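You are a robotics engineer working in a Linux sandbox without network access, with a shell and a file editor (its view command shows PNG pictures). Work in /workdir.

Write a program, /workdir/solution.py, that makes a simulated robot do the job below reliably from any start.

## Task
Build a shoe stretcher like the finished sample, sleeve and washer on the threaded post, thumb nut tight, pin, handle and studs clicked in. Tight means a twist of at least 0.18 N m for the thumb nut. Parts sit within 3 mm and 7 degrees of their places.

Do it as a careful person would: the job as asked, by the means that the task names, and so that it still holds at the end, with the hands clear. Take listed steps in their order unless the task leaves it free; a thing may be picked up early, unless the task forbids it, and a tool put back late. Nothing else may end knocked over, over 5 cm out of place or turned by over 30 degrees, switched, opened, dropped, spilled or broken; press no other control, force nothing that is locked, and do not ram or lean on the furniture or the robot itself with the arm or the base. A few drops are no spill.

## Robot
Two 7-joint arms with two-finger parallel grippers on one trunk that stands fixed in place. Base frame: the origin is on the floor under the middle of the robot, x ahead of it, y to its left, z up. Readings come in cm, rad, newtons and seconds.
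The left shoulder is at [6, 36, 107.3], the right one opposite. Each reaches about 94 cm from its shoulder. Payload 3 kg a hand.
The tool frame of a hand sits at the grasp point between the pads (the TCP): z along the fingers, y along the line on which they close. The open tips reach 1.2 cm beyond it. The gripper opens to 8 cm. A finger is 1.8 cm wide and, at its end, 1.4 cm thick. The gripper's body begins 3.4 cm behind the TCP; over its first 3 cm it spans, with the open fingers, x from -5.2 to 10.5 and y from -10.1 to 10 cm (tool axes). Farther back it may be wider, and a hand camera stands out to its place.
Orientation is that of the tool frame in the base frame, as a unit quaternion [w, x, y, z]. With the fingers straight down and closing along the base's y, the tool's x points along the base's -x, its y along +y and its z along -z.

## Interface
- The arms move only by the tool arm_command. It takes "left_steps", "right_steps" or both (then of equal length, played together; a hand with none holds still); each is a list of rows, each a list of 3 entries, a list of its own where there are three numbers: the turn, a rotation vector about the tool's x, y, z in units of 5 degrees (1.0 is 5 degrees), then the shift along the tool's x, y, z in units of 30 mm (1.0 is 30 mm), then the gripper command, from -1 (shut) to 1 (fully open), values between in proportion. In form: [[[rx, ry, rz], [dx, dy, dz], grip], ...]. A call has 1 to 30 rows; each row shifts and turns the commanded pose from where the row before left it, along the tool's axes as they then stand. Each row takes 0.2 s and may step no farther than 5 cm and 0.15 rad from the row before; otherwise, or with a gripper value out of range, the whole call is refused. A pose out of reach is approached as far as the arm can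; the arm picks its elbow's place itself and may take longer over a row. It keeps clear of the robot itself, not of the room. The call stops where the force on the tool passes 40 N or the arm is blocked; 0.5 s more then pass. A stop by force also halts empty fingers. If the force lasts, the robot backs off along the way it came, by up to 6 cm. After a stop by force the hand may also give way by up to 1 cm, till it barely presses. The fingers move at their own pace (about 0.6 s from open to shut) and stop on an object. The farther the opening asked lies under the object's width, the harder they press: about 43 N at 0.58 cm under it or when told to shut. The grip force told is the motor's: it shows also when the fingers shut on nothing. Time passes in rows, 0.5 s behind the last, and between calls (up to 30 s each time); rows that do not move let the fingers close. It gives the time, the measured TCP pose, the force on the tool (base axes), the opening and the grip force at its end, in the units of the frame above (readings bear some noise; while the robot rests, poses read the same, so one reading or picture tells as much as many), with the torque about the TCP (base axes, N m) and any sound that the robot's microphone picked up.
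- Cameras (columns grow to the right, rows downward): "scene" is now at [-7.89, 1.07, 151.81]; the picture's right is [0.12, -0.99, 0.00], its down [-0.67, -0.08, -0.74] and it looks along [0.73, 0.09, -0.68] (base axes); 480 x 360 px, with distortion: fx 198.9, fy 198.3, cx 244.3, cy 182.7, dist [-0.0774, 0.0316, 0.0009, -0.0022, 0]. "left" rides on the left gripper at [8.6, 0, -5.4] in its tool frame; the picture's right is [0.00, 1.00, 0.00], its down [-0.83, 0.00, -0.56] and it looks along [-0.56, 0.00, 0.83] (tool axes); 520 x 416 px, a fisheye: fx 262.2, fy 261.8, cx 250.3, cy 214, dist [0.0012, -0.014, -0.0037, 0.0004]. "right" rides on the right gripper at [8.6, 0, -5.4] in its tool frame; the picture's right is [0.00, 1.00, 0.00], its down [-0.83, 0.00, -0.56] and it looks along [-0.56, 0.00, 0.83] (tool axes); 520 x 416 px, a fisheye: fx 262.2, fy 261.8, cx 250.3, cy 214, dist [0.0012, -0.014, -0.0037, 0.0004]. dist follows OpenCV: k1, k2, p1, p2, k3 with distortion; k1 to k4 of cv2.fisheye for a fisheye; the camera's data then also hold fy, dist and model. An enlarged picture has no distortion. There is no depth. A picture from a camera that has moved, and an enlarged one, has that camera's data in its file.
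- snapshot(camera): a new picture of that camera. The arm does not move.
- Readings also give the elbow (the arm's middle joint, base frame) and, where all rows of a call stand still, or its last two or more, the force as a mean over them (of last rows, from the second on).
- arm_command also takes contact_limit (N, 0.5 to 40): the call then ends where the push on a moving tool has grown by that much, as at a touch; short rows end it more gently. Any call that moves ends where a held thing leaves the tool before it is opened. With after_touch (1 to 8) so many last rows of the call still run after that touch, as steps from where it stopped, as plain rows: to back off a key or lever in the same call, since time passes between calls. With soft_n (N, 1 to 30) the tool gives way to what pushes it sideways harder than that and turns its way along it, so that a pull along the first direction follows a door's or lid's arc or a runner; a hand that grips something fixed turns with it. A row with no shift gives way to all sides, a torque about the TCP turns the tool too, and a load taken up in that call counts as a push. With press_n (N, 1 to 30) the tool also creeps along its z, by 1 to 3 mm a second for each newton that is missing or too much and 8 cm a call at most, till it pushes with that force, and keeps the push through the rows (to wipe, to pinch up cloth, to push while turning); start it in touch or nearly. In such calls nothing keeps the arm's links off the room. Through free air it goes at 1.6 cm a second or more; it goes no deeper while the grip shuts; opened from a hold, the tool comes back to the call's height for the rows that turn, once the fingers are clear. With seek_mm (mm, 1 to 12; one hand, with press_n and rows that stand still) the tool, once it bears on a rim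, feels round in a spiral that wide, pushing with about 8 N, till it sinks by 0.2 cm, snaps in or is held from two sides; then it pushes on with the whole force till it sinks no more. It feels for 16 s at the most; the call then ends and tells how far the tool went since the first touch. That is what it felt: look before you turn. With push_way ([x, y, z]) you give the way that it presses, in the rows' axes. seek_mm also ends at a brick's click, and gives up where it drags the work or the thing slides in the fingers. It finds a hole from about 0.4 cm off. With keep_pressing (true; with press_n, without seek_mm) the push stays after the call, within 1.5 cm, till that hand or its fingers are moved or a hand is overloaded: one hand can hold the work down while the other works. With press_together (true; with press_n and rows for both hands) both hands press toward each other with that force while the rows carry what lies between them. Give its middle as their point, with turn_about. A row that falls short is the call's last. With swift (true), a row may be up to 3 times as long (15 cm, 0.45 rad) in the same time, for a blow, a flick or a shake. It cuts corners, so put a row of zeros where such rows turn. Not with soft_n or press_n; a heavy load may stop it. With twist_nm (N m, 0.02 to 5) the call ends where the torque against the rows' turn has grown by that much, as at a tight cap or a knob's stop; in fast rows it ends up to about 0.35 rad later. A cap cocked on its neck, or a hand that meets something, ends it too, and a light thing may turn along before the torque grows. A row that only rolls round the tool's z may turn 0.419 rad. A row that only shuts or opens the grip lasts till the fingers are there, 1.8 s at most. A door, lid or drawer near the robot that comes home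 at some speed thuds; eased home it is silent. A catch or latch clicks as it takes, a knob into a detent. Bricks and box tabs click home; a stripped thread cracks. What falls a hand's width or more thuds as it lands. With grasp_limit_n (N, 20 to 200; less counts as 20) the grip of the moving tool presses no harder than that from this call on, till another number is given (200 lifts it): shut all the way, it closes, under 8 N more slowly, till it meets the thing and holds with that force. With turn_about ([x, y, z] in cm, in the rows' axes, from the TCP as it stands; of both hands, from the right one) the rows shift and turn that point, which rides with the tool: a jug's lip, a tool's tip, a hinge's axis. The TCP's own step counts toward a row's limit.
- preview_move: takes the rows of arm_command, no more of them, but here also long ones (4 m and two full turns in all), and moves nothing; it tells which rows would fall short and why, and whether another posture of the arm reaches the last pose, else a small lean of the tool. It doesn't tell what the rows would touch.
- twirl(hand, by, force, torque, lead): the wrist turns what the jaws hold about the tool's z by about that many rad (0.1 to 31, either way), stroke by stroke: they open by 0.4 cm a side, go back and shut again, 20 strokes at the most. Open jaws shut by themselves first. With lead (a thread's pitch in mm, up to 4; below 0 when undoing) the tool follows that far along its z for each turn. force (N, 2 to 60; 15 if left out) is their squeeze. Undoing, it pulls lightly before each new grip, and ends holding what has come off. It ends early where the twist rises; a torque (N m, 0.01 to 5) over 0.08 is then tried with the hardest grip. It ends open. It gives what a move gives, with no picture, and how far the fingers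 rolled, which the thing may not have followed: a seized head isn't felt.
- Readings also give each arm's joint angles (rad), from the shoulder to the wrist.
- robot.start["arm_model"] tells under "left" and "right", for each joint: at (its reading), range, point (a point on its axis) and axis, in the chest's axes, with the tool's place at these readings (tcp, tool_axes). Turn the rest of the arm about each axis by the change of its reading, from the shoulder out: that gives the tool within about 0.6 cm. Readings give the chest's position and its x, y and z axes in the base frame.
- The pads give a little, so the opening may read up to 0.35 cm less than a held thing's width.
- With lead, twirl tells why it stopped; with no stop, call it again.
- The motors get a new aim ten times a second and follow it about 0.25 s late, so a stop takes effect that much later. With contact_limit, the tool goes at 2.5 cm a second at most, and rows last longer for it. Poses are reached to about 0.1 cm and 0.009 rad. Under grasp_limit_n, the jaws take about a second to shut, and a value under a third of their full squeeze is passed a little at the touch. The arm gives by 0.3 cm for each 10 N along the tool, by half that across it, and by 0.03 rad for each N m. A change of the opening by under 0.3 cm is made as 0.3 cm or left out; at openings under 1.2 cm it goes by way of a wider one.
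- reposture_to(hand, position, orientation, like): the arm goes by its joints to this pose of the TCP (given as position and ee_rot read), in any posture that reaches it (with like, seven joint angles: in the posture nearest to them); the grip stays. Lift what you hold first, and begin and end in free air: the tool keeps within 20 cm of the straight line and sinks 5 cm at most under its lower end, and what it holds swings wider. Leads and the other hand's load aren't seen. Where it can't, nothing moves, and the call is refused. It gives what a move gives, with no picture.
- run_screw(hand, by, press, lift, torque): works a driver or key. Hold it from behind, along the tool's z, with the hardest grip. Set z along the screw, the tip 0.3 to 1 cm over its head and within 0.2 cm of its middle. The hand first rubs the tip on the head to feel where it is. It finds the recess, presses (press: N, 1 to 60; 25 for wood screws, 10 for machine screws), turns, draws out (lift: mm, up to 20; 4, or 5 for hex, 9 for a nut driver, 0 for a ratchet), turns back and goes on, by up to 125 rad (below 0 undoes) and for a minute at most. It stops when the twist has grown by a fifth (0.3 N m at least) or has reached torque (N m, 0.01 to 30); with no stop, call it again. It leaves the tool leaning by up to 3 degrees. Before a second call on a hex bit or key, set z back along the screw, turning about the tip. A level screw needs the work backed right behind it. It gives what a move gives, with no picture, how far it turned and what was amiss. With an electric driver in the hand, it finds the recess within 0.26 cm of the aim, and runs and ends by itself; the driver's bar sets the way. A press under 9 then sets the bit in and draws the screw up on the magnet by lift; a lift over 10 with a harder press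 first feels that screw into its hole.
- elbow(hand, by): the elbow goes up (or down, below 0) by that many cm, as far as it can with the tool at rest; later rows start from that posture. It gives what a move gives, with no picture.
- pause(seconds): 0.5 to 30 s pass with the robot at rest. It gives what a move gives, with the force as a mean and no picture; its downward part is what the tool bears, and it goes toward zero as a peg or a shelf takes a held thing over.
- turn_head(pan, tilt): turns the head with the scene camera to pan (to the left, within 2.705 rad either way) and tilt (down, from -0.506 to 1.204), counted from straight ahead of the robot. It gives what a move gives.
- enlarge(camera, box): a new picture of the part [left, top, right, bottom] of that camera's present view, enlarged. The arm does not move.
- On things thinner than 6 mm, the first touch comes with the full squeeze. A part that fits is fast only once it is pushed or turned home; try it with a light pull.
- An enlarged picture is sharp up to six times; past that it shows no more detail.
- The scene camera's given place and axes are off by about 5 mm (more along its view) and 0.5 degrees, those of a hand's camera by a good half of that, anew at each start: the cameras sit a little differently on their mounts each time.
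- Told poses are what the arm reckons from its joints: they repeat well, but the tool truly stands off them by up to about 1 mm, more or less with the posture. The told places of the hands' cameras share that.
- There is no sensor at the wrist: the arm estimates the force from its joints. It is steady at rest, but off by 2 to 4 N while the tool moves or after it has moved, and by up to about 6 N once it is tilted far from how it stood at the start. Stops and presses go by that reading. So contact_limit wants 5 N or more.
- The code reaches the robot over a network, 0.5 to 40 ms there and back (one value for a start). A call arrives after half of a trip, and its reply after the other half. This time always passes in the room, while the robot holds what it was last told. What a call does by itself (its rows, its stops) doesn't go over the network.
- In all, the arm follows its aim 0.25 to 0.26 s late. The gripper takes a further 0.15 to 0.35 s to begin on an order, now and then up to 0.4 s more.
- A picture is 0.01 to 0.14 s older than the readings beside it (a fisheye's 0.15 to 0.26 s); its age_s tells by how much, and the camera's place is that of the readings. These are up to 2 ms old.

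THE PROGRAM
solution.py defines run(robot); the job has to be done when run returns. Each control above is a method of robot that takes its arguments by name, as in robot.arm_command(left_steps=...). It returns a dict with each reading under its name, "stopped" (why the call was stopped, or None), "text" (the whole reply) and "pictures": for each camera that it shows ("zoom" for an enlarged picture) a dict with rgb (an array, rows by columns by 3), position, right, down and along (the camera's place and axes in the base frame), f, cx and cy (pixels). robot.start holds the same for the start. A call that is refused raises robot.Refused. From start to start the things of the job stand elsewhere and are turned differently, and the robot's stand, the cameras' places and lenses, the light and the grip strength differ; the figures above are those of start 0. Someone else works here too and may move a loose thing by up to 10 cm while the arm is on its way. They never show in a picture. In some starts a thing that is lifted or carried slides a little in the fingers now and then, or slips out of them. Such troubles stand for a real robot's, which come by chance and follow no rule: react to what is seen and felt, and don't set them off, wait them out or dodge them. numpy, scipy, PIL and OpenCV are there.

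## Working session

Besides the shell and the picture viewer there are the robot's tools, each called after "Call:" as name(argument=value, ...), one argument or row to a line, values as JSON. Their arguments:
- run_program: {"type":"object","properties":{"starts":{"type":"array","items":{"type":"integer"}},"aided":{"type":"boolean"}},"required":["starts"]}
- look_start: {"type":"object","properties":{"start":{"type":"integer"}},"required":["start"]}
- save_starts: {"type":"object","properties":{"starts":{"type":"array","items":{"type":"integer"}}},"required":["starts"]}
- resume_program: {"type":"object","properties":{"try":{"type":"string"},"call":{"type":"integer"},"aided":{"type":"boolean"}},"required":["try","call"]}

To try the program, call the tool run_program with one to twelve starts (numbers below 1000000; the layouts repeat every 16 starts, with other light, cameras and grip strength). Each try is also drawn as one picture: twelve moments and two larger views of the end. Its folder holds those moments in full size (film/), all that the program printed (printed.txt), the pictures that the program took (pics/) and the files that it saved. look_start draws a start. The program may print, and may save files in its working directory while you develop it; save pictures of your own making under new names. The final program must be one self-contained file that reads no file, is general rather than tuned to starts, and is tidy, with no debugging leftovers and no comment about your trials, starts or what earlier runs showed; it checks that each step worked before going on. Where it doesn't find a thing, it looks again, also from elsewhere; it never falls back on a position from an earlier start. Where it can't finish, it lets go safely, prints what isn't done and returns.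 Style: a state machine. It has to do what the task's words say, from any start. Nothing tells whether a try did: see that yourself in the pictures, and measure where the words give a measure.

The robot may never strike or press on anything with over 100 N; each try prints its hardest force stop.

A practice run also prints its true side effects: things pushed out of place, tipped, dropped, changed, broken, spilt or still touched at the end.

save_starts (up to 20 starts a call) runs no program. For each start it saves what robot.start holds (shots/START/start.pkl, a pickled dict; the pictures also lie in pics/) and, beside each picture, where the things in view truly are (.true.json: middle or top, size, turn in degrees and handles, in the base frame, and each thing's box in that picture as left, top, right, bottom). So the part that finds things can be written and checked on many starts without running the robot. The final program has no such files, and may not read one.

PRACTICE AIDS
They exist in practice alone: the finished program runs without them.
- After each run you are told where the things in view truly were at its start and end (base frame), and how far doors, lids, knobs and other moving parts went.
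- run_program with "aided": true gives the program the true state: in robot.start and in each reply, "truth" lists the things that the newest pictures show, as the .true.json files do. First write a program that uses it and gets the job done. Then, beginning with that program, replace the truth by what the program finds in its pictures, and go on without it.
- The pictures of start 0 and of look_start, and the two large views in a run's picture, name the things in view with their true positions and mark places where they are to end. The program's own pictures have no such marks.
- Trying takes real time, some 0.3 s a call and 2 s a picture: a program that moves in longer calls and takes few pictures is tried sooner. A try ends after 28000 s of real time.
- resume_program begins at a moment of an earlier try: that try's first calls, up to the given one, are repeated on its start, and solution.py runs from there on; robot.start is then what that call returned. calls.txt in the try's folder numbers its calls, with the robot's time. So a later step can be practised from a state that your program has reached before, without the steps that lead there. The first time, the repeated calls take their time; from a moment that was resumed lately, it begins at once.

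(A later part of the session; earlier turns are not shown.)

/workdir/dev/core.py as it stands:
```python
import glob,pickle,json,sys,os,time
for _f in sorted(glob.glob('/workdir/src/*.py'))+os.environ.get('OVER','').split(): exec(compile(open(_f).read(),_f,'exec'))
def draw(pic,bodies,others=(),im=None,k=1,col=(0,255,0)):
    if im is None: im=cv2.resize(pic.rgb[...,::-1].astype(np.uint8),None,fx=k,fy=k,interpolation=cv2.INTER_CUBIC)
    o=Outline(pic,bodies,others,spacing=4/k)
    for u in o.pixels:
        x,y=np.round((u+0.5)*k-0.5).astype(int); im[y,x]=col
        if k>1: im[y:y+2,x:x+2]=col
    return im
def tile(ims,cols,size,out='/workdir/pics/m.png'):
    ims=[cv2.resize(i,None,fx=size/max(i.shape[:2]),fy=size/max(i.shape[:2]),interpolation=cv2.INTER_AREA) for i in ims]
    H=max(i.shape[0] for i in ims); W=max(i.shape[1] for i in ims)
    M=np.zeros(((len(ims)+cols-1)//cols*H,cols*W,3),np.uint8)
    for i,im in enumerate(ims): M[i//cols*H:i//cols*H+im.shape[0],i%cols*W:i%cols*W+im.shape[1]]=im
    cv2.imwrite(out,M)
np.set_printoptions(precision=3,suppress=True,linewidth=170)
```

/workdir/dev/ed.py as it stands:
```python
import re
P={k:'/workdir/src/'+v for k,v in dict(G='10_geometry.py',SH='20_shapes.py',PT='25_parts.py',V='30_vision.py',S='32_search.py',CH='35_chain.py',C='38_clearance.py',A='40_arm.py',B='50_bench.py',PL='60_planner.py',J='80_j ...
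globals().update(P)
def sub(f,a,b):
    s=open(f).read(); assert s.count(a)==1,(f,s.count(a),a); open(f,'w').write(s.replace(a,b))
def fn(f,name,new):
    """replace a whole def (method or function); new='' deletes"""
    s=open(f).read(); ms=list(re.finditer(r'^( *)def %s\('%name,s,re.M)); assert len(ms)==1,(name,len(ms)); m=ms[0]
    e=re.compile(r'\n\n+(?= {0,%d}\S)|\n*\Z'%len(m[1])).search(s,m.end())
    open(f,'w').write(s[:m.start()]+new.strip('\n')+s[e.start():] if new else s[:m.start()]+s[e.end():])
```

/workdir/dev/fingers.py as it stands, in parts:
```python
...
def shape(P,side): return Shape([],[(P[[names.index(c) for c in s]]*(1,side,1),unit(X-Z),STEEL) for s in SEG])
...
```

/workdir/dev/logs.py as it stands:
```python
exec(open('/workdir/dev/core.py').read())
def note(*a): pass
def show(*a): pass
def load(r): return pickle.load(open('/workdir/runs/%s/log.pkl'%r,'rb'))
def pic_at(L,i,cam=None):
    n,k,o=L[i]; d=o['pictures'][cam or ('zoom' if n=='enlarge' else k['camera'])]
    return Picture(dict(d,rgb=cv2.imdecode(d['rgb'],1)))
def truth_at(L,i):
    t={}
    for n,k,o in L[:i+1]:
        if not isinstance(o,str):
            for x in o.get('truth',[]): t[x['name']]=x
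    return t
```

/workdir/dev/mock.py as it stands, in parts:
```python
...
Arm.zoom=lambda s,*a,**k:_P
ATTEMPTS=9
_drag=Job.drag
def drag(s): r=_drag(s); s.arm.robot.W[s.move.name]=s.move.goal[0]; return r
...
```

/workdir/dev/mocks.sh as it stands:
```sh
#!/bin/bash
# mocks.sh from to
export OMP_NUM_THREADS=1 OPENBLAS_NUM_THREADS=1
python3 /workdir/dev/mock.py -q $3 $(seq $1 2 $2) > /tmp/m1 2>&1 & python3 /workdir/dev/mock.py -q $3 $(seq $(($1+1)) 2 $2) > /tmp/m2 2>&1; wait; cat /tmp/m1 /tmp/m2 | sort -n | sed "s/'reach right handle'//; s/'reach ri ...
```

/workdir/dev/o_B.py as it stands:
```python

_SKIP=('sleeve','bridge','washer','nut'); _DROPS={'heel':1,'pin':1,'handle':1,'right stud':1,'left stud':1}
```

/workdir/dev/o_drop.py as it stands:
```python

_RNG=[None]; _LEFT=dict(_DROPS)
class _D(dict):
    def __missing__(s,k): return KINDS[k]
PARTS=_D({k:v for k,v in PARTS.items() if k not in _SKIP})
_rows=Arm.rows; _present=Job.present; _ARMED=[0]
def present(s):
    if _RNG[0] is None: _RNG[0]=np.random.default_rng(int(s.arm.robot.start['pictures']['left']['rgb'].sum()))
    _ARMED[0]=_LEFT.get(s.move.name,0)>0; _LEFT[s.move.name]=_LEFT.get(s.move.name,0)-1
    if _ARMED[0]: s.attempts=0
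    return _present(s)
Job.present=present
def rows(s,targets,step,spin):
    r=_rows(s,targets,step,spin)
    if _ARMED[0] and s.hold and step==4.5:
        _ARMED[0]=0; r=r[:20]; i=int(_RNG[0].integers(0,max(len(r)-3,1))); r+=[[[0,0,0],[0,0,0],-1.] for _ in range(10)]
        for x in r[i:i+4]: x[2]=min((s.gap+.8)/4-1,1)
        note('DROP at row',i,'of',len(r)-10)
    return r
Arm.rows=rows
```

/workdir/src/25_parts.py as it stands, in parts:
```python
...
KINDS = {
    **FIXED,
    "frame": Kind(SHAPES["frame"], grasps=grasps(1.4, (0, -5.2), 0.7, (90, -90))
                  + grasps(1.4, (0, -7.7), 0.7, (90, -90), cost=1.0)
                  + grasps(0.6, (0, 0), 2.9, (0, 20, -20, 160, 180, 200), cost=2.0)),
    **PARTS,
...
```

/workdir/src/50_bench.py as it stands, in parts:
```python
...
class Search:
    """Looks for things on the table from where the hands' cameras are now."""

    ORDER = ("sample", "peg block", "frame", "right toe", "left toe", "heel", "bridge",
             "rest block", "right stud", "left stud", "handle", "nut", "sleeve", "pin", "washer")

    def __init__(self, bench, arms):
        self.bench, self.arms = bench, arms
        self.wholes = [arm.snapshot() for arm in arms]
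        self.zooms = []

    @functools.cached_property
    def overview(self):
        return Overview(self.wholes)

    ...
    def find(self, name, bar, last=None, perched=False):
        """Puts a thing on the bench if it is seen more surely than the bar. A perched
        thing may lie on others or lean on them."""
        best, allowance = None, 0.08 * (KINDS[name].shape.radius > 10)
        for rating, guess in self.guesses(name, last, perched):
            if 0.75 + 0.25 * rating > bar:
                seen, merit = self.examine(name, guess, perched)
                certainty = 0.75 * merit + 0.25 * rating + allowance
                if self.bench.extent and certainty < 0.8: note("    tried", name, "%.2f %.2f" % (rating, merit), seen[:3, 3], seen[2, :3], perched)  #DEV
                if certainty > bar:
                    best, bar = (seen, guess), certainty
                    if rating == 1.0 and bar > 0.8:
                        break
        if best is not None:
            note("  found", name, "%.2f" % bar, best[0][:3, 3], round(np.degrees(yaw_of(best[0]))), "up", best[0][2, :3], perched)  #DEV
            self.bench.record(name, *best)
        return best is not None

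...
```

```bash
cd /workdir && python3 - <<'EOF'
exec(open('dev/ed.py').read())
sub(B,'0.08 * (KINDS[name].shape.radius > 10)','0.08 * (name in self.FAINT)')
sub(B,'''"sleeve", "pin", "washer")
''','''"sleeve", "pin", "washer")
    FAINT = ("sample", "peg block", "frame", "pin")  # many of their edges hardly show
''')
s=open('dev/o_drop.py').read()+'ATTEMPTS=9\n'; open('dev/o_drop.py','w').write(s)
EOF
python3 build.py dev dev/o_B.py dev/o_drop.py && OVER="dev/o_B.py dev/o_drop.py" python3 dev/replay.py 027_start7; (sh dev/mocks.sh 0 15 > /tmp/plain; sh dev/mocks.sh 132 395 -d > /tmp/odd2) > /dev/null 2>&1 &
```

```text
2393 lines
UNKNOWN ATTR {'integers'}
unused ['swing', 'anchors']
027_start7 sample .93, sample .00, peg block .99, frame .95, right toe .97, left toe .96, heel .97, bridge .97, rest block .97, right stud .00, left stud .00, handle .90, nut .98, sleeve .96, pin .08, washer .90, ('plan', 'right toe', 'left')
```

Call:
run_program(
  starts=[1,2,5,7,13,14],
  aided=true,
)

```text
start 1: the program ran to its end; ended at 792 s after 673 calls; force stops 0; side effects: none; picture: runs/028_start1/film.png
truly, at the start (base frame, cm): stretcher frame middle [71.3, -7.8, 78.4], turned -6.0 degrees; spreader sleeve middle [63.2, 5.6, 77.3], turned 151.0 degrees; left toe half middle [69.7, 13.2, 77.4], turned 7.0 degrees; right toe half middle [78.1, 16.5, 77.4], turned -11.0 degrees; bridge plate middle [68.1, -34.7, 77.4], turned -99.0 degrees; washer middle [62.6, -23.4, 79.0], turned -88.0 degrees; stretcher heel middle [78.2, -45.6, 78.0], turned -160.0 degrees; thumb nut middle [68.1, -45.7, 76.7], turned -159.0 degrees; lock pin middle [62.2, -10.2, 78.0], turned -88.0 degrees; stretcher handle middle [78.6, -21.5, 76.7], turned 5.0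 degrees; pressure stud middle [61.9, -0.7, 78.4], turned -88.0 degrees; pressure stud middle [62.0, -5.4, 78.4], turned -88.0 degrees; peg block middle [62.3, -12.2, 77.4], turned -88.0 degrees; finished sample stretcher middle [86.0, 5.0, 78.8], turned 0.0 degrees; rest block middle [68.1, -34.7, 76.6], turned -99.0 degrees
truly, at the end (base frame, cm): stretcher frame middle [71.3, -7.6, 78.4], turned -4.0 degrees; spreader sleeve middle [63.2, 5.6, 77.3], turned 151.0 degrees; left toe half middle [70.4, 3.6, 77.7], turned -4.0 degrees; right toe half middle [74.1, 3.3, 77.7], turned -5.0 degrees; bridge plate middle [68.1, -34.7, 77.4], turned -99.0 degrees; washer middle [62.6, -23.4, 79.0], turned -88.0 degrees; stretcher heel middle [71.0, -13.2, 78.0], turned -4.0 degrees; thumb nut middle [68.1, -45.7, 76.7], turned -159.0 degrees; lock pin middle [70.9, -13.1, 79.3], turned 161.0 degrees; stretcher handle middle [70.5, -18.2, 79.1], turned 175.0 degrees; pressure stud middle [74.0, 3.4, 79.3], turned -93.0 degrees; pressure stud middle [70.5, 3.7, 79.3], turned 17.0 degrees
truly, parts that move: stapler arm turns from 0 (shut) to 9 (open) degrees: -0 at the start, -0 to -0 on the way, -0 at the end
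present: the part left the fingers
present: the part left the fingers
present: the part left the fingers
present: the part left the fingers
fetch: the left stud is not where it was expected
present: the part left the fingers
The shoe stretcher is built.
[673 792s] real 1174 s, cpu 91 s

start 2: the program ran to its end; ended at 629 s after 564 calls; force stops 0; side effects: none; picture: runs/028_start2/film.png
truly, at the start (base frame, cm): stretcher frame middle [67.2, -1.0, 78.4], turned 7.0 degrees; spreader sleeve middle [56.1, 19.5, 77.3], turned -6.0 degrees; left toe half middle [63.4, 23.4, 77.4], turned 0.0 degrees; right toe half middle [70.7, 22.8, 77.4], turned 26.0 degrees; bridge plate middle [56.5, -19.2, 77.4], turned -100.0 degrees; washer middle [59.6, -12.3, 79.0], turned -87.0 degrees; stretcher heel middle [67.4, -26.6, 78.0], turned -25.0 degrees; thumb nut middle [76.4, -19.7, 76.7], turned -6.0 degrees; lock pin middle [58.8, 0.9, 78.0], turned -87.0 degrees; stretcher handle middle [59.2, -5.6, 79.5], turned -87.0 degrees; pressure stud middle [58.3, 10.4, 78.4], turned -87.0 degrees; pressure stud middle [58.6, 5.7, 78.4], turned -87.0 degrees; rest block middle [56.5, -19.2, 76.6], turned -100.0 degrees; finished sample stretcher middle [81.0, 15.0, 78.8], turned 0.0 degrees; shoe box lid middle [95.1, -24.9, 99.8], turned -90.0 degrees; empty size 38 shoe box middle [95.1, -24.9, 98.3], turned -90.0 degrees
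truly, at the end (base frame, cm): stretcher frame middle [65.5, -0.7, 78.4], turned 14.0 degrees; spreader sleeve middle [56.1, 19.5, 77.3], turned -6.0 degrees; left toe half middle [61.1, 9.5, 79.5], turned 14.0 degrees; right toe half middle [64.6, 10.4, 77.7], turned 15.0 degrees; bridge plate middle [56.5, -19.2, 77.4], turned -100.0 degrees; washer middle [59.6, -12.3, 79.0], turned -87.0 degrees; stretcher heel middle [66.8, -6.1, 78.0], turned 15.0 degrees; thumb nut middle [76.4, -19.7, 76.7], turned -6.0 degrees; lock pin middle [66.8, -6.1, 79.3], turned 55.0 degrees; stretcher handle middle [69.9, -9.2, 77.2], turned -176.0 degrees; pressure stud middle [58.3, 10.4, 78.4], turned -87.0 degrees; pressure stud middle [58.5, 5.7, 78.4], turned -87.0 degrees
truly, parts that move: stapler arm turns from 0 (shut) to 9 (open) degrees: -0 at the start, -0 to -0 on the way, -0 at the end
present: the part left the fingers
present: the part left the fingers
present: the part left the fingers
fetch: the fingers met something above the handle
fetch: the fingers met something above the handle
check: the handle is not where it was expected
Not done: handle, right stud, left stud
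[564 629s] real 946 s, cpu 79 s

start 5: the program ran to its end; ended at 721 s after 671 calls; force stops 0; side effects: none; picture: runs/028_start5/film.png
truly, at the start (base frame, cm): stretcher frame middle [44.6, 9.3, 78.4], turned -3.0 degrees; spreader sleeve middle [53.8, 22.5, 77.3], turned -74.0 degrees; left toe half middle [41.9, 33.8, 77.4], turned -19.0 degrees; right toe half middle [52.6, 32.1, 77.4], turned -13.0 degrees; bridge plate middle [36.9, -10.4, 77.4], turned -105.0 degrees; washer middle [36.1, -3.5, 79.0], turned -94.0 degrees; stretcher heel middle [41.5, -28.0, 78.0], turned 22.0 degrees; thumb nut middle [43.0, -17.5, 76.7], turned 50.0 degrees; lock pin middle [37.1, 9.7, 78.0], turned -94.0 degrees; stretcher handle middle [50.6, -11.5, 76.7], turned 1.0 degrees; pressure stud middle [37.8, 19.1, 78.4], turned -94.0 degrees; pressure stud middle [37.4, 14.4, 78.4], turned -94.0 degrees; rest block middle [36.9, -10.4, 76.6], turned -105.0 degrees; shoe box lid middle [75.1, -14.9, 99.8], turned -90.0 degrees; empty size 38 shoe box middle [75.1, -14.9, 98.3], turned -90.0 degrees; finished sample stretcher middle [61.0, 25.0, 78.8], turned 0.0 degrees
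truly, at the end (base frame, cm): stretcher frame middle [44.4, 9.4, 78.4], turned -1.0 degrees; spreader sleeve middle [53.8, 22.5, 77.3], turned -74.0 degrees; left toe half middle [42.8, 20.4, 77.7], turned -1.0 degrees; right toe half middle [46.4, 20.3, 77.7], turned 0.0 degrees; bridge plate middle [36.9, -10.4, 77.4], turned -105.0 degrees; washer middle [36.1, -3.5, 79.0], turned -94.0 degrees; stretcher heel middle [44.4, 3.9, 78.0], turned -1.0 degrees; thumb nut middle [43.0, -17.5, 76.7], turned 49.0 degrees; lock pin middle [44.3, 3.8, 79.3], turned 167.0 degrees; stretcher handle middle [44.3, -1.3, 79.1], turned 177.0 degrees; pressure stud middle [46.2, 20.4, 79.3], turned -60.0 degrees; pressure stud middle [42.0, 11.4, 77.1], turned -83.0 degrees; leather pump box lid middle [75.0, -55.1, 82.9], turned -93.0 degrees
truly, parts that move: stapler arm turns from 0 (shut) to 9 (open) degrees: -0 at the start, -0 to -0 on the way, -0 at the end
present: the part left the fingers
present: the part left the fingers
fetch: the pin is not where it was expected
present: the part left the fingers
present: the part left the fingers
fetch: the left stud is not where it was expected
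fetch: the left stud is not where it was expected
choose: there is no way to put the left stud on
choose: there is no way to put the left stud on
choose: there is no way to put the left stud on
Not done: left stud
[671 720s] real 1195 s, cpu 128 s

start 7: the program ran to its end; ended at 990 s after 836 calls; force stops 0; side effects: none; picture: runs/028_start7/film.png
truly, at the start (base frame, cm): stretcher frame middle [76.9, 3.0, 78.4], turned -4.0 degrees; spreader sleeve middle [70.4, 0.8, 77.3], turned -152.0 degrees; left toe half middle [62.9, 22.4, 77.4], turned -12.0 degrees; right toe half middle [75.9, 24.7, 77.4], turned -4.0 degrees; bridge plate middle [69.7, -15.0, 77.4], turned -72.0 degrees; washer middle [63.2, -13.2, 79.0], turned -90.0 degrees; stretcher heel middle [72.2, -25.8, 78.0], turned -42.0 degrees; thumb nut middle [71.3, -34.7, 76.7], turned -31.0 degrees; lock pin middle [63.2, 0.0, 78.0], turned -90.0 degrees; stretcher handle middle [68.7, -8.0, 76.7], turned 92.0 degrees; pressure stud middle [63.2, 9.5, 78.4], turned -90.0 degrees; pressure stud middle [63.2, 4.8, 78.4], turned -90.0 degrees; rest block middle [69.7, -15.0, 76.6], turned -72.0 degrees; peg block middle [63.2, -2.0, 77.4], turned -90.0 degrees; finished sample stretcher middle [86.0, 15.0, 78.8], turned 0.0 degrees; shoe box lid middle [100.1, -24.9, 99.8], turned -90.0 degrees
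truly, at the end (base frame, cm): stretcher frame middle [77.0, 3.7, 78.4], turned -5.0 degrees; spreader sleeve middle [70.6, 0.7, 77.3], turned -150.0 degrees; left toe half middle [76.1, 14.8, 77.7], turned -4.0 degrees; right toe half middle [79.8, 14.5, 77.7], turned -5.0 degrees; bridge plate middle [69.8, -14.9, 77.4], turned -75.0 degrees; washer middle [63.3, -13.2, 79.0], turned -90.0 degrees; stretcher heel middle [76.6, -1.8, 78.0], turned -4.0 degrees; thumb nut middle [71.3, -34.7, 76.7], turned -31.0 degrees; lock pin middle [76.6, -1.8, 79.3], turned 38.0 degrees; stretcher handle middle [76.2, -6.9, 79.1], turned -5.0 degrees; pressure stud middle [79.7, 14.6, 79.3], turned -64.0 degrees; pressure stud middle [61.8, 21.7, 77.0], turned -106.0 degrees
truly, parts that move: stapler arm turns from 0 (shut) to 9 (open) degrees: -0 at the start, -0 to -0 on the way, -0 at the end
present: the part left the fingers
fetch: the fingers did not close on the heel
present: the part left the fingers
fetch: the fingers met something above the pin
set_down: the handle is not where it was expected
set_down: the left hand did not get where it should
recover: the part left the fingers
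present: the part left the fingers
present: the part left the fingers
fetch: the left stud is not where it was expected
present: the part left the fingers
choose: there is no way to put the left stud on
choose: there is no way to put the left stud on
choose: there is no way to put the left stud on
choose: there is no way to put the left stud on
Not done: left stud
[836 990s] real 1494 s, cpu 172 s

start 13: the program ran to its end; ended at 396 s after 337 calls; force stops 0; side effects: none; picture: runs/028_start13/film.png
truly, at the start (base frame, cm): stretcher frame middle [74.5, 2.9, 78.4], turned -6.0 degrees; spreader sleeve middle [78.7, 20.0, 77.3], turned 113.0 degrees; left toe half middle [66.2, 26.6, 77.4], turned 19.0 degrees; right toe half middle [73.7, 25.1, 77.4], turned -1.0 degrees; bridge plate middle [67.5, -24.9, 77.4], turned -104.0 degrees; washer middle [64.0, -12.4, 79.0], turned -88.0 degrees; stretcher heel middle [71.0, -35.9, 78.0], turned -118.0 degrees; thumb nut middle [80.0, -17.0, 76.7], turned -124.0 degrees; lock pin middle [63.4, 0.8, 78.0], turned -88.0 degrees; stretcher handle middle [68.9, -7.3, 76.7], turned -113.0 degrees; pressure stud middle [63.0, 10.3, 78.4], turned -88.0 degrees; pressure stud middle [63.2, 5.6, 78.4], turned -88.0 degrees; rest block middle [67.5, -24.9, 76.6], turned -104.0 degrees; finished sample stretcher middle [86.0, 15.1, 78.8], turned 0.0 degrees; peg block middle [63.5, -1.2, 77.4], turned -88.0 degrees; shoe box lid middle [100.1, -24.9, 99.8], turned -90.0 degrees
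truly, at the end (base frame, cm): stretcher frame middle [74.5, 2.9, 78.4], turned -6.0 degrees; spreader sleeve middle [78.7, 20.0, 77.3], turned 113.0 degrees; left toe half middle [73.8, 14.0, 77.7], turned -7.0 degrees; right toe half middle [77.5, 13.7, 77.7], turned -6.0 degrees; bridge plate middle [67.5, -24.9, 77.4], turned -104.0 degrees; washer middle [64.0, -12.4, 79.0], turned -88.0 degrees; stretcher heel middle [72.9, -28.9, 78.3], turned 92.0 degrees; thumb nut middle [80.0, -17.0, 76.7], turned -124.0 degrees; lock pin middle [63.4, 0.8, 78.0], turned -88.0 degrees; stretcher handle middle [63.1, -19.0, 76.7], turned -120.0 degrees; pressure stud middle [63.0, 10.3, 78.4], turned -88.0 degrees; pressure stud middle [63.2, 5.6, 78.4], turned -88.0 degrees
truly, parts that move: stapler arm turns from 0 (shut) to 9 (open) degrees: -0 at the start, -0 to -0 on the way, -0 at the end
present: the part left the fingers
Not done: heel, pin, handle, right stud, left stud
[337 396s] real 611 s, cpu 46 s

start 14: the program ran to its end; ended at 395 s after 348 calls; force stops 0; side effects: none; picture: runs/028_start14/film.png
truly, at the start (base frame, cm): stretcher frame middle [60.4, 5.5, 78.4], turned 4.0 degrees; spreader sleeve middle [68.7, -5.5, 77.3], turned -52.0 degrees; left toe half middle [59.3, 30.3, 77.4], turned -6.0 degrees; right toe half middle [66.9, 28.1, 77.4], turned -11.0 degrees; bridge plate middle [52.5, -13.4, 77.4], turned -125.0 degrees; washer middle [53.0, 6.6, 79.0], turned -86.0 degrees; stretcher heel middle [61.2, -24.4, 78.0], turned -144.0 degrees; thumb nut middle [50.4, -22.9, 76.7], turned -176.0 degrees; lock pin middle [51.9, 19.8, 78.0], turned -86.0 degrees; stretcher handle middle [59.8, -13.3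, 76.7], turned -10.0 degrees; pressure stud middle [51.2, 29.3, 78.4], turned -86.0 degrees; pressure stud middle [51.6, 24.6, 78.4], turned -86.0 degrees; peg block middle [52.1, 17.8, 77.4], turned -86.0 degrees; rest block middle [52.5, -13.4, 76.6], turned -125.0 degrees; shoe box lid middle [90.1, -14.9, 99.8], turned -90.0 degrees; finished sample stretcher middle [76.0, 25.1, 78.8], turned 0.0 degrees
truly, at the end (base frame, cm): stretcher frame middle [60.4, 5.4, 78.4], turned 4.0 degrees; spreader sleeve middle [68.7, -5.5, 77.3], turned -52.0 degrees; left toe half middle [57.9, 16.3, 77.7], turned 3.0 degrees; right toe half middle [61.6, 16.5, 77.7], turned 4.0 degrees; bridge plate middle [52.9, -13.4, 77.4], turned -129.0 degrees; washer middle [53.0, 6.6, 79.0], turned -86.0 degrees; stretcher heel middle [57.0, -19.5, 78.3], turned -122.0 degrees; thumb nut middle [50.4, -22.9, 76.7], turned -176.0 degrees; lock pin middle [51.9, 19.8, 78.0], turned -86.0 degrees; stretcher handle middle [65.0, -17.8, 76.7], turned -150.0 degrees; pressure stud middle [51.2, 29.3, 78.4], turned -86.0 degrees; pressure stud middle [51.6, 24.6, 78.4], turned -86.0 degrees
present: the part left the fingers
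Not done: heel, pin, handle, right stud, left stud
[348 395s] real 601 s, cpu 44 s
```

```bash
cd /workdir && python3 dev/brief.py $(ls runs | grep ^028) | grep -v " toe "; grep -c ' ok ' /tmp/plain /tmp/odd2
```

```text
--- 028_start1

107 105s heel R23:0 s.94 h.99 !!the part left the fingers@121
145 147s heel R0:0 s.95 h.88 f.98 h.83 D0.14 f.00 s.96 => -0.02/0.3
173 192s pin R0:0 s.98 h.97 !!the part left the fingers@186
217 220s pin R22:0>61,11 s.72 h.96 h.98 s.68
243 264s pin R21:0 s.54 h.62 f.89 h.99 D0.98 P16 P25 (snap) f.92 s.90 => 0.02/0.4
282 316s handle R13:0>63,-32 s.90 h.94 h.95 s.94
310 348s handle R8:0 s.81 h.94 !!the part left the fingers@322
346 379s handle R31:0>63,-31 s.88 h.98 h.92 s.97
372 417s handle R8:0 s.85 h.81 f.96 h.97 D0.05
398 453s handle R0:0 f.89 s.97 h.93 D0.09 P16 (snap) P25 f.89 s.94 => 0.02/0.2
421 480s right stud R0:0 s.00 h.00 !!the part left the fingers@435
454 511s right stud R0:0 s.00 f.81 h.94 D0.15 (snap) P16 f.87 s.00 => 0.02/0.1
484 551s left stud R0:0 s.19 !!the left stud is not where it was expected@490
508 569s left stud R-1:0>67,-6 s.97
537 604s left stud L38:0>62,11 s.96 h.99 h.97 s.90
561 648s left stud L31:0>62,11 s.92 h.91 h.76 s.85
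589 686s left stud L6:0 s.99 h.00 !!the part left the fingers@602
622 718s left stud L13:0 s.92 h.00 f.92 h.00 D0.09
648 759s left stud L0:0 f.88 s.00 h.00 D0.11 (snap) P16 f.91 s.95 => 0.00/0.2 | 792s real 1174 s, cpu 91 s
--- 028_start13

97 108s handle R13:0>65,-20 s.94 h.91 h.87 s.93
121 145s heel R0:0 s.90 h.90 !!the part left the fingers@133
158 178s heel R55:0>73,-31 s.99 h.99 h.98 s.99
183 219s heel R55:0>73,-31 s.96 h.98 h.99 s.99
203 242s heel R55:0>73,-31 s.96 h.99 h.97 s.99
226 268s heel R55:0>73,-31 s.96 h.98 h.98 s.99
246 291s heel R55:0>73,-31 s.96 h.98 h.98 s.99
269 316s heel R55:0>73,-31 s.96 h.99 W h.77! s.99
291 341s heel R55:0>73,-31 s.96 h.99 h.98 s.99
314 367s heel R55:0>73,-31 s.96 h.98 h.00 s.99 | 396s real 611 s, cpu 46 s
--- 028_start14

99 107s handle R16:0>64,-16 s.92 h.95 h.90 s.94
125 145s heel R0:0 s.96 h.86 !!the part left the fingers@137
159 178s heel R52:0>56,-21 s.99 h.99 h.97 s.98
185 216s heel R52:0>56,-21 s.96 h.98 h.95 s.98
207 240s heel R52:0>56,-21 s.98 h.97 h.98 s.99
231 266s heel R52:0>56,-21 s.98 h.96 h.98 s.98
254 290s heel R52:0>56,-21 s.98 h.97 h.97 s.99
274 313s heel R52:0>56,-21 s.98 h.98 h.97 s.98
297 338s heel R52:0>56,-21 s.97 h.95 h.97 s.98
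322 365s heel R52:0>56,-21 s.97 h.96 h.98 s.98 | 395s real 601 s, cpu 44 s
--- 028_start2

98 102s heel R14:0 s.95 h.96 !!the part left the fingers@111
133 136s heel R14:0 s.96 h.00 f.93 h.00 D0.17 f.88 s.99 => -0.00/0.2
165 182s pin R0:0 s.98 h.94 !!the part left the fingers@177
234 209s pin R27:0>63,-24 s.77 h.00 h.94 s.82
264 262s pin R21:0 s.70 h.61 f.90 h.97 D1.7 h.97 D0.77 P16 P25 f.73 s.92 => 0.58/2.5
313 321s pin R0:0 f.71 s.98 h.00 D0.51 P16 P25 f.75 s.97 => 0.65/0.3
343 358s pin R0:0 f.81 s.98 h.97 D0.59 P16 P25 f.78 s.96 => 0.59/0.7
375 395s pin R0:0 f.78 s.98 h.00 D0.62 P16 P25 (snap) f.87 W s.84 => -0.05/0.8
408 432s handle R0:0 s.95 h.95 !!the part left the fingers@424
446 465s handle R8:0 s.89 h.00 f.86 h.89 D-0.18
470 517s handle R0:0 f.78 W s.94
477 526s handle R0:0 f.83 s.96 !!the fingers met something above the handle@486
502 547s handle R0:0 f.86 s.94 !!the fingers met something above the handle@512
529 576s handle R0:0 f.92 s.94 W h.90! D-0.1 P16 P25 f.95 s.19 !!the handle is not where it was expected@559 | 629s real 946 s, cpu 79 s
--- 028_start5

108 116s heel R4:0 s.96 h.91 !!the part left the fingers@120
142 147s heel R1:0 s.92 h.90 f.80 h.91 D0.27 f.98 s.97 => -0.02/0.2
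171 191s pin R0:0 s.98 h.87 !!the part left the fingers@183
217 216s pin L25:0>36,30 s.39 !!the pin is not where it was expected@224
247 242s pin R22:0>45,-11 s.70 h.77 h.98 s.65
272 288s pin R24:0 s.75 h.93 f.93 h.00 D1.01
299 320s pin L0:0 f.89 s.87
306 333s pin L0:0 f.91 s.88 h.83 D0.97 P16 (snap) P25 f.94 s.00 => 0.02/0.3
328 357s handle L13:0>53,-3 s.93 h.98 h.96 s.95
352 385s handle L8:0 s.94 h.71 !!the part left the fingers@364
397 418s handle R7:0>48,-22 s.89 h.89 h.76 s.86
419 456s handle R8:0 s.68 W h.96 f.94 h.00 D1.13 h.00 D0.11
454 498s handle R0:0 f.92 s.96 h.90 D0.08 P16 (snap) P25 f.96 s.96 => 0.00/0.8
476 525s right stud L1:0 s.00 h.00 !!the part left the fingers@490
509 559s right stud L1:0 s.56 f.74 h.00 D0.35 P16 (snap) P25 f.78 s.00 => 0.09/0.8
544 599s left stud L1:0 W s.20 !!the left stud is not where it was expected@550
598 616s left stud R-1:0>41,10 s.49 !!the left stud is not where it was expected@606 !!there is no way to put the left stud on@635 !!there is no way to put the left stud on@652 !!there is no way to put the left stud on@668 | 720s real 1195 s, cpu 128 s
--- 028_start7

104 108s heel R14:0 s.93 h.00 !!the part left the fingers@120
143 146s heel R14:0 s.53 !!the fingers did not close on the heel@153
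180 177s heel R27:0 s.91 h.93 f.89 h.93 D-1.03 D0.2 f.79 s.95 => -0.09/0.3
211 224s pin R0:0 s.97 h.97 !!the part left the fingers@224
250 254s pin R27:0>63,-21 s.80 !!the fingers met something above the pin@259
278 285s pin L-1:0>68,0 s.84
312 316s pin R27:0>63,-21 s.76 h.00 h.88 s.81
339 358s pin R21:0 s.71 h.71 f.95 h.99 D1.01 P16 P25 (snap) f.95 s.93 => -0.02/0.0
381 413s handle R10:0>66,14 s.80 h.20 s.41 !!the handle is not where it was expected@404
427 453s handle L10:0>66,17 s.90 h.91 !!the left hand did not get where it should@441 !!the part left the fingers@442
463 496s handle L8:0 s.87
470 515s handle L10:0>66,17 s.92 h.92 h.89 s.86
493 552s handle L8:0 s.77 h.98 !!the part left the fingers@506
533 590s handle L16:0>65,17 s.89 h.96 h.92 s.88
561 639s handle L8:0 s.85 h.00 f.97 h.90 D0.21
586 669s handle R0:0 f.92 s.93 h.97 D0.09 P16 (snap) P25 f.82 s.96 => 0.04/0.9
609 703s right stud L0:0 s.00 h.00 !!the part left the fingers@623
642 739s right stud L0:0 s.00 f.77 h.98 D0.28 (snap) P16 f.84 s.00 => 0.07/0.5
672 775s left stud L0:0 s.12 !!the left stud is not where it was expected@678
699 791s left stud L-1:0>69,4 s.94
725 824s left stud R14:0 s.00 h.00 !!the part left the fingers@740
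760 870s left stud L45:0>62,22 s.97 h.96 h.96 s.98 !!there is no way to put the left stud on@783 !!there is no way to put the left stud on@799 !!there is no way to put the left stud on@816 !!there is no way to put the left stud on@833 | 990s real 1494 s, cpu 172 s
/tmp/plain:16
/tmp/odd2:231
```

```bash
cd /workdir && grep -E "see heel|found heel" runs/028_start13/notes.txt | sed -n 3,6p; grep -E "see heel|found heel" runs/028_start14/notes.txt | sed -n 3,6p; awk -F'[][ ]' '$2>=740 && $2<=800' runs/028_start7/notes.txt | grep -E "stud|closed|hand" | cut -c1-170; grep -v ' ok ' /tmp/odd2 | cut -c1-150
```

```text
[148 178s]   found heel 0.93 [ 72.34 -22.28  78.46] -68 up [ 1.    0.   -0.07] False
[166 199s]   see heel sup 0.99 seen 1.00 [ 72.31 -22.21  78.41] moved [-0.03  0.08 -0.05] [0.1 0.1 0. ]
[183 219s]   see heel sup 0.99 seen 1.00 [ 72.87 -30.87  78.41] moved [-0.04  0.21  0.11] [-3.8 -0.2  0.3]
[189 224s]   see heel sup 0.96 seen 1.00 [ 72.89 -30.89  78.39] moved [ 0.02 -0.02 -0.02] [-0. -0.  0.]
[150 178s]   found heel 0.95 [ 58.44 -14.53  78.41] 81 up [-1.    0.   -0.07] False
[166 195s]   see heel sup 0.99 seen 1.00 [ 58.46 -14.49  78.42] moved [0.02 0.04 0.01] [-0.  -0.1 -0. ]
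[185 216s]   see heel sup 0.98 seen 1.00 [ 56.06 -21.29  78.41] moved [0.09 0.15 0.11] [-3.4  2.1  0.3]
[191 222s]   see heel sup 0.96 seen 1.00 [ 56.05 -21.28  78.43] moved [-0.    0.01  0.03] [ 0.  0. -0.]
[755 870s]     tried left stud 1.00 0.10 [72.49  6.54 76.67] [-0.72 -0.31  0.62] False
[756 870s]     tried left stud 1.00 0.29 [63.89 10.65 78.2 ] [-0.  0.  1.] False
[756 870s]     tried left stud 1.00 0.19 [63.91  4.25 78.2 ] [-0.  0.  1.] False
[756 870s]     tried left stud 0.96 0.61 [72.47  8.37 76.79] [-0.74  0.08  0.67] False
[756 870s]     tried left stud 0.94 0.48 [72.56  8.89 77.29] [-0.73 -0.06 -0.68] False
[756 870s]     tried left stud 0.90 0.51 [72.34  8.85 76.89] [-1.    0.    0.04] False
[756 870s]   found left stud 0.98 [72.51  8.62 77.32] -129 up [-0.   -0.01 -1.  ] False
[760 870s] plan left stud left grasp 45 cost 0 to [62.47 22.08 77.14]
[767 888s]   see left stud sup 0.97 seen 1.00 [72.7   8.54 77.28] moved [ 0.19 -0.08  0.09] [0.1 0.  0. ]
[770 893s]   closed, off [-0.03  0.05 -0.  ] gap 1.68 of 1.8 34.1
[772 894s]   in hand sup 0.96 seen 0.75 moved [0.02 0.01 0.  ] [ 1.4 -0.   0.8] gap 1.68
[777 900s]   in hand sup 0.96 seen 0.75 moved [-0.01 -0.    0.01] [ 0.1 -0.   0.1] gap 1.68
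[783 908s]   see left stud sup 0.98 seen 1.00 [61.77 21.96 77.19] moved [-0.7  -0.12  0.05] [  4.1 -11.3  16.8]
[783 908s] SETBACK there is no way to put the left stud on
[796 930s]   found left stud 0.92 [61.67 21.84 77.15] 130 up [ 0.79 -0.21 -0.58] False
[799 930s] SETBACK there is no way to put the left stud on
141 right toe:3 TODO ['right toe'] 133s cpu 23  Rtoe:L-1>73,18 Ltoe:L0>67,20
142 right toe:4 TODO ['right toe'] 3s cpu 19  82.6 !!there is no way to put the right toe on
147 left toe:4 TODO ['left toe'] 3s cpu 19  70.2 !!there is no way to put the left toe on
165 right stud:2 TODO ['right stud'] 2s cpu 15  60.8 !!there is no way to put the right stud on
176 right toe:4 TODO ['right toe'] 4s cpu 20  83.0 !!there is no way to put the right toe on
181 left toe:4 TODO ['left toe'] 2s cpu 26  79.2 !!there is no way to put the left toe on
182 bridge:0 TODO ['bridge'] 4s cpu 16  73.1 !!there is no way to put the bridge on
187 nut:3 TODO ['nut'] 2s cpu 27  75.7 !!there is no way to put the nut on
194 pin:0 TODO ['pin'] 2s cpu 10  60.7 !!there is no way to put the pin on
198 right stud:1 TODO ['right stud'] 4s cpu 15  60.6 !!there is no way to put the right stud on
209 right toe:3 TODO ['right toe'] 4s cpu 27  74.8 !!there is no way to put the right toe on
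210 right toe:4 TODO ['right toe'] 2s cpu 25  129.5 !!there is no way to put the right toe on
214 left toe:3 TODO ['left toe'] 4s cpu 17  79.8 !!there is no way to put the left toe on
215 left toe:4 TODO ['left toe'] 3s cpu 18  73.2 !!there is no way to put the left toe on
216 bridge:0 TODO ['bridge'] 162s cpu 213  18.2 bridg:R6>68,-23 18.9 bridg:R6>72,-25 18.8 bridg:R6>74,-31 bridg:R6>70,-37 bridg:R6>76,-35
228 pin:0 TODO ['pin'] 4s cpu 12  69.0 !!there is no way to put the pin on
244 right toe:4 TODO ['right toe'] 4s cpu 24  73.9 !!there is no way to put the right toe on
249 left toe:4 TODO ['left toe'] 4s cpu 24  80.7 !!there is no way to put the left toe on
262 pin:0 TODO ['pin'] 4s cpu 22  66.8 !!there is no way to put the pin on
278 right toe:4 TODO ['right toe'] 4s cpu 26  82.0 !!there is no way to put the right toe on
280 left toe:1 TODO ['left toe'] 4s cpu 20  72.8 !!there is no way to put the left toe on
283 left toe:4 TODO ['left toe'] 2s cpu 27  78.8 !!there is no way to put the left toe on
312 right toe:4 TODO ['right toe'] 4s cpu 17  74.5 !!there is no way to put the right toe on
317 left toe:4 TODO ['left toe'] 2s cpu 34  82.1 !!there is no way to put the left toe on
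330 pin:0 TODO ['pin'] 3s cpu 13  61.5 !!there is no way to put the pin on
333 right stud:0 TODO ['right stud'] 2s cpu 13  60.6 !!there is no way to put the right stud on
346 right toe:4 TODO ['right toe'] 3s cpu 17  70.5 !!there is no way to put the right toe on
351 left toe:4 TODO ['left toe'] 2s cpu 21  73.9 !!there is no way to put the left toe on
354 nut:0 TODO ['nut'] 2s cpu 14  61.9 !!there is no way to put the nut on
364 pin:0 TODO ['pin'] 2s cpu 13  66.7 !!there is no way to put the pin on
379 right toe:3 TODO ['right toe'] 130s cpu 22  Ltoe:L1>54,39 Ltoe:L1>50,38
380 right toe:4 TODO ['right toe'] 2s cpu 23  76.6 !!there is no way to put the right toe on
385 left toe:4 TODO ['left toe'] 4s cpu 17  73.1 !!there is no way to put the left toe on
```

```bash
cd /workdir && awk -F'[][ ]' '$2>=280 && $2<=345 || $2>=400 && $2<=410 || $2>=462 && $2<=490' runs/028_start2/notes.txt | grep -vE "==|tried|found" | cut -c1-150; python3 - <<'EOF'
exec(open('/workdir/dev/logs.py').read())
L=load('028_start2'); last=None
for i in range(150,560):
    t=truth_at(L,i); s=[(t[n]['centre'],t[n]['yaw'],t[n]['tilt']) for n in('stretcher frame','stretcher heel','left toe half')]
    v=np.hstack([np.hstack([a,b/5,c/5]) for a,b,c in s])
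    if last is None or np.abs(v-last).max()>.15: print(i,s); last=v
EOF
```

```text
[284 285s]   frame sup 0.90 seen 0.74 [66.38  6.06 75.98] moved [-0.01 -0.04 -0.02] [-0.1 -0.2 -0.1]
[285 285s]   in hand sup 0.97 seen 0.71 moved [ 0.01 -0.01  0.  ] [-0.5  0.1  0.5] gap 1.55
[289 289s]   aligned [-0.06  0.01  2.97] depth 0.80
[290 292s]   > stopped in row 12 (right hand): touch
[290 292s]   down [ 0.08 -0.04  1.7 ] [-1.3  1.1 -0.2]
[294 295s]   in hand sup 0.97 seen 0.57 moved [-0.01 -0.    0.01] [ 0.1  0.3 -0.1] gap 1.55
[298 298s]   aligned [-0.14  0.03  2.02] depth 0.80
[299 300s]   down [-0.17 -0.04  0.77] [-0.6  0.2  0.3]
[300 303s]   pressed 16 0.62 [-6.5 -0.9 16.3]
[301 305s]   pressed 25 0.61 [-9.1 -1.7 25.4]
[308 315s]   > stopped in row 10 (right hand): touch
[313 321s]   frame sup 0.73 seen 0.84 [66.25  5.83 76.02] moved [-0.12 -0.23  0.04] [0.2 0.  0.9]
[313 321s]   see pin sup 0.92 seen 0.62 [67.74 -6.46 80.58] moved [-0.04  0.11  0.58] [-2.5 -0.4 -0. ]
[313 321s] CHECK pin left 0.58 askew 2.5 False
[313 321s] plan pin right grasp 0 cost 0 to None
[319 328s]   frame sup 0.71 seen 0.34 [66.26  5.83 76.1 ] moved [0.01 0.   0.1 ] [ 0.2 -0.4 -0.2]
[319 328s]   see pin sup 0.98 seen 0.75 [67.7  -6.45 80.59] moved [-0.05  0.01  0.01] [-1.2  0.1 -0. ]
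[322 332s]   closed, off [ 0.07 -0.04  0.06] gap 1.55 of 1.7 41.5
[324 333s]   in hand sup 1.00 seen 0.31 moved [ 0.03 -0.   -0.  ] [ 0.4 -1.4 -0. ] gap 1.55
[328 337s]   aligned [-0.01 -0.04  0.52] depth 0.00
[329 338s]   > stopped in row 4 (right hand): touch
[329 338s]   down [-0.02 -0.06  0.51] [-0.9 -0.6 -0.9]
[330 340s]   pressed 16 0.44 [-4.1 -0.9 16.6]
[331 342s]   pressed 25 0.44 [-6.1 -0.9 25.7]
[338 351s]   > stopped in row 7 (right hand): touch
[343 358s]   frame sup 0.75 seen 0.43 [66.17  5.82 76.13] moved [-0.09 -0.01  0.03] [0.1 0.4 1.1]
[343 358s]   see pin sup 0.97 seen 0.29 [67.88 -6.52 80.7 ] moved [-0.02  0.06  0.65] [-0.4 -0.3 -0. ]
[343 358s] CHECK pin left 0.65 askew 0.3 False
[343 358s] plan pin right grasp 0 cost 0 to None
[403 426s]   > stopped in row 7 (right hand): touch
[405 430s]   > heard: snap
[408 432s]   frame sup 0.87 seen 0.44 [65.83  5.93 75.97] moved [0.03 0.13 0.  ] [-0.   0.1  0.9]
[408 432s]     wide fit 0.84 > 0.73
[408 432s]   see pin sup 0.84 seen 0.24 [68.53 -6.25 79.93] moved [ 0.03  0.02 -0.05] [ 0.8 -0.8 -0. ]
[408 432s] CHECK pin left -0.05 askew 0.8 True
[408 432s] plan handle right grasp 0 cost 0 to None
[465 509s]   frame sup 0.86 seen 0.24 [65.92  5.96 76.06] moved [0.02 0.15 0.06] [ 0.1  0.  -0.2]
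[466 509s]   in hand sup 0.89 seen 0.72 moved [0.01 0.01 0.  ] [-0.1 -0.7 -0.3] gap 6.3
[467 511s]   aligned [-0.   -0.01  1.46] depth 0.00
[468 514s]   down [ 0.03  0.01 -0.18] [-0.8 -0.6 -2.2]
[470 517s] plan handle right grasp 0 cost 0 to None
[477 526s]   frame sup 0.78 seen 0.22 [65.76  5.96 76.04] moved [-0.17  0.01  0.04] [ 0.2  0.4 -0. ]
[477 526s]     wide fit 0.94 > 0.24
[477 526s]   see handle sup 0.94 seen 0.86 [ 69.63 -11.39  78.6 ] moved [ 0.02 -0.14 -2.2 ] [ 1.2 -0.3 -3.6]
[477 526s] plan handle right grasp 0 cost 0 to None
[484 534s]   frame sup 0.83 seen 0.20 [65.76  5.96 76.04] moved [ 0.   -0.    0.04] [0.2 0.4 0. ]
[484 534s]   see handle sup 0.96 seen 0.84 [ 69.62 -11.38  78.61] moved [ 0.01 -0.   -0.02] [-0.9  0.8 -0. ]
[486 538s]   > stopped in row 8 (right hand): touch
[486 538s] SETBACK the fingers met something above the handle
150 [([67.2, -1.0, 78.4], 6.0, 0), ([69.0, -7.5, 84.9], 7.0, 0), ([64.2, 9.7, 77.7], 6.0, 0)]
152 [([67.2, -1.0, 78.4], 6.0, 0), ([69.1, -16.4, 81.5], 7.0, 0), ([64.2, 9.7, 77.7], 6.0, 0)]
153 [([67.2, -1.0, 78.4], 6.0, 0), ([69.0, -16.4, 78.4], 7.0, 0), ([64.2, 9.7, 77.7], 6.0, 0)]
157 [([67.2, -1.0, 78.4], 6.0, 0), ([68.8, -15.8, 78.0], 7.0, 0), ([64.2, 9.7, 77.7], 6.0, 0)]
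158 [([67.2, -1.0, 78.4], 6.0, 0), ([68.9, -15.7, 78.0], 6.0, 0), ([64.2, 9.7, 77.7], 6.0, 0)]
161 [([67.2, -0.8, 78.4], 7.0, 0), ([67.8, -6.3, 78.0], 7.0, 0), ([64.1, 9.9, 77.7], 6.0, 0)]
162 [([67.1, -0.8, 78.4], 6.0, 0), ([67.7, -6.3, 78.0], 6.0, 0), ([64.1, 9.9, 77.7], 6.0, 0)]
296 [([67.1, -0.8, 78.4], 6.0, 0), ([67.7, -6.5, 78.0], 6.0, 0), ([64.1, 9.9, 77.7], 6.0, 0)]
301 [([67.1, -0.8, 78.4], 6.0, 0), ([67.7, -6.5, 78.0], 7.0, 0), ([64.1, 9.9, 77.7], 6.0, 0)]
303 [([67.1, -0.8, 78.4], 6.0, 0), ([67.7, -6.6, 78.0], 6.0, 0), ([64.1, 9.9, 77.7], 6.0, 0)]
308 [([67.1, -0.8, 78.4], 7.0, 0), ([67.7, -6.5, 78.0], 6.0, 0), ([64.1, 9.9, 77.7], 6.0, 0)]
309 [([67.1, -0.8, 78.4], 7.0, 1), ([67.7, -6.6, 78.0], 7.0, 0), ([64.0, 9.8, 77.9], 7.0, 1)]
311 [([67.1, -0.8, 78.4], 7.0, 0), ([67.7, -6.6, 78.0], 7.0, 0), ([64.0, 9.9, 77.7], 7.0, 0)]
330 [([67.1, -0.8, 78.4], 8.0, 1), ([67.8, -6.6, 78.0], 8.0, 0), ([63.7, 9.8, 77.9], 8.0, 1)]
331 [([67.1, -0.8, 78.4], 8.0, 1), ([67.9, -6.6, 78.0], 8.0, 1), ([63.7, 9.8, 77.9], 8.0, 1)]
332 [([67.1, -0.9, 78.4], 8.0, 1), ([67.9, -6.6, 78.0], 7.0, 0), ([63.8, 9.8, 77.9], 8.0, 1)]
333 [([67.1, -0.8, 78.4], 7.0, 0), ([67.9, -6.6, 78.0], 7.0, 0), ([63.9, 9.8, 77.7], 7.0, 0)]
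339 [([67.1, -0.9, 78.4], 8.0, 1), ([68.0, -6.6, 78.0], 7.0, 0), ([63.8, 9.8, 77.9], 8.0, 1)]
341 [([67.1, -0.8, 78.4], 8.0, 0), ([67.9, -6.5, 78.0], 7.0, 0), ([63.8, 9.9, 77.7], 8.0, 0)]
359 [([67.1, -0.8, 78.4], 9.0, 0), ([68.0, -6.6, 78.0], 8.0, 0), ([63.7, 9.8, 77.7], 9.0, 0)]
360 [([67.1, -0.8, 78.4], 9.0, 1), ([68.0, -6.6, 78.0], 8.0, 0), ([63.6, 9.8, 77.9], 9.0, 1)]
361 [([67.1, -0.8, 78.4], 10.0, 1), ([68.1, -6.6, 78.0], 8.0, 0), ([63.5, 9.7, 77.9], 9.0, 1)]
362 [([67.1, -0.8, 78.4], 9.0, 1), ([68.1, -6.6, 78.0], 7.0, 0), ([63.6, 9.8, 77.9], 9.0, 1)]
363 [([67.1, -0.8, 78.4], 9.0, 0), ([68.0, -6.6, 78.0], 7.0, 0), ([63.7, 9.8, 77.7], 8.0, 0)]
370 [([67.1, -0.8, 78.4], 9.0, 0), ([68.1, -6.5, 78.0], 8.0, 0), ([63.6, 9.8, 77.7], 9.0, 0)]
371 [([67.2, -0.9, 78.4], 10.0, 1), ([68.2, -6.5, 78.0], 9.0, 0), ([63.4, 9.7, 77.9], 10.0, 1)]
372 [([67.2, -0.9, 78.4], 12.0, 1), ([68.3, -6.5, 78.0], 10.0, 0), ([63.2, 9.6, 77.9], 12.0, 1)]
373 [([67.2, -0.8, 78.4], 12.0, 0), ([68.3, -6.5, 78.0], 10.0, 0), ([63.2, 9.6, 77.7], 12.0, 0)]
388 [([67.2, -0.8, 78.4], 12.0, 0), ([68.3, -6.5, 78.0], 11.0, 0), ([63.2, 9.6, 77.7], 12.0, 0)]
390 [([67.1, -0.8, 78.4], 11.0, 0), ([68.3, -6.5, 78.0], 11.0, 0), ([63.2, 9.6, 77.7], 11.0, 0)]
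392 [([67.1, -0.8, 78.4], 12.0, 0), ([68.3, -6.5, 78.0], 11.0, 0), ([63.1, 9.6, 77.7], 12.0, 0)]
393 [([67.1, -0.8, 78.4], 13.0, 1), ([68.4, -6.5, 78.0], 11.0, 0), ([63.0, 9.5, 77.9], 13.0, 1)]
395 [([67.1, -0.8, 78.4], 13.0, 1), ([68.5, -6.4, 78.0], 12.0, 0), ([62.9, 9.5, 77.9], 13.0, 1)]
396 [([67.1, -0.8, 78.4], 12.0, 0), ([68.4, -6.4, 78.0], 12.0, 0), ([63.0, 9.5, 77.7], 12.0, 0)]
403 [([67.1, -0.8, 78.4], 13.0, 0), ([68.5, -6.4, 78.0], 13.0, 0), ([62.9, 9.5, 77.7], 13.0, 0)]
404 [([67.2, -0.9, 78.4], 13.0, 1), ([68.6, -6.3, 78.0], 13.0, 0), ([62.8, 9.4, 77.9], 13.0, 1)]
405 [([67.3, -0.9, 78.4], 13.0, 1), ([68.6, -6.3, 78.0], 14.0, 0), ([63.1, 9.4, 77.8], 12.0, 1)]
406 [([67.3, -0.9, 78.4], 12.0, 0), ([68.5, -6.3, 78.0], 13.0, 0), ([63.2, 9.5, 77.7], 11.0, 0)]
468 [([67.3, -0.9, 78.4], 12.0, 0), ([68.3, -6.3, 78.0], 12.0, 0), ([63.2, 9.5, 77.7], 11.0, 0)]
486 [([67.3, -0.8, 78.4], 9.0, 0), ([68.2, -6.3, 78.0], 10.0, 0), ([63.9, 9.7, 77.7], 8.0, 0)]
512 [([67.3, -0.9, 78.4], 8.0, 1), ([68.2, -6.4, 78.0], 9.0, 0), ([64.0, 9.7, 77.9], 7.0, 1)]
513 [([67.3, -0.9, 78.4], 8.0, 0), ([68.1, -6.4, 78.0], 9.0, 0), ([64.1, 9.8, 77.7], 7.0, 0)]
538 [([67.3, -0.9, 78.4], 7.0, 0), ([68.1, -6.4, 78.0], 9.0, 0), ([64.1, 9.8, 77.7], 7.0, 0)]
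539 [([67.4, -0.9, 78.4], 6.0, 0), ([68.0, -6.4, 78.0], 6.0, 0), ([64.4, 9.8, 77.7], 5.0, 0)]
542 [([66.6, -1.1, 78.4], 10.0, 1), ([67.5, -6.6, 78.0], 9.0, 0), ([63.0, 9.5, 77.8], 9.0, 1)]
543 [([66.2, -1.0, 78.4], 7.0, 0), ([66.8, -6.5, 78.0], 7.0, 0), ([63.1, 9.7, 77.7], 6.0, 0)]
544 [([66.1, -1.0, 78.4], 8.0, 1), ([66.9, -6.5, 78.0], 8.0, 0), ([62.8, 9.6, 77.9], 8.0, 1)]
545 [([66.0, -1.0, 78.4], 10.0, 1), ([66.9, -6.5, 78.0], 9.0, 0), ([62.4, 9.5, 77.9], 9.0, 1)]
547 [([66.0, -0.9, 78.4], 10.0, 0), ([66.9, -6.4, 78.0], 9.0, 0), ([62.4, 9.6, 77.7], 9.0, 0)]
555 [([65.6, -1.9, 80.6], 16.0, 18), ([67.0, -6.9, 78.6], 15.0, 17), ([61.0, 7.9, 83.3], 15.0, 18)]
556 [([65.6, -1.6, 80.3], 15.0, 15), ([67.0, -6.6, 78.5], 15.0, 14), ([61.1, 8.4, 82.4], 15.0, 15)]
557 [([65.5, -0.7, 78.4], 14.0, 0), ([66.8, -6.1, 78.0], 15.0, 0), ([61.1, 9.5, 79.5], 14.0, 6)]
```

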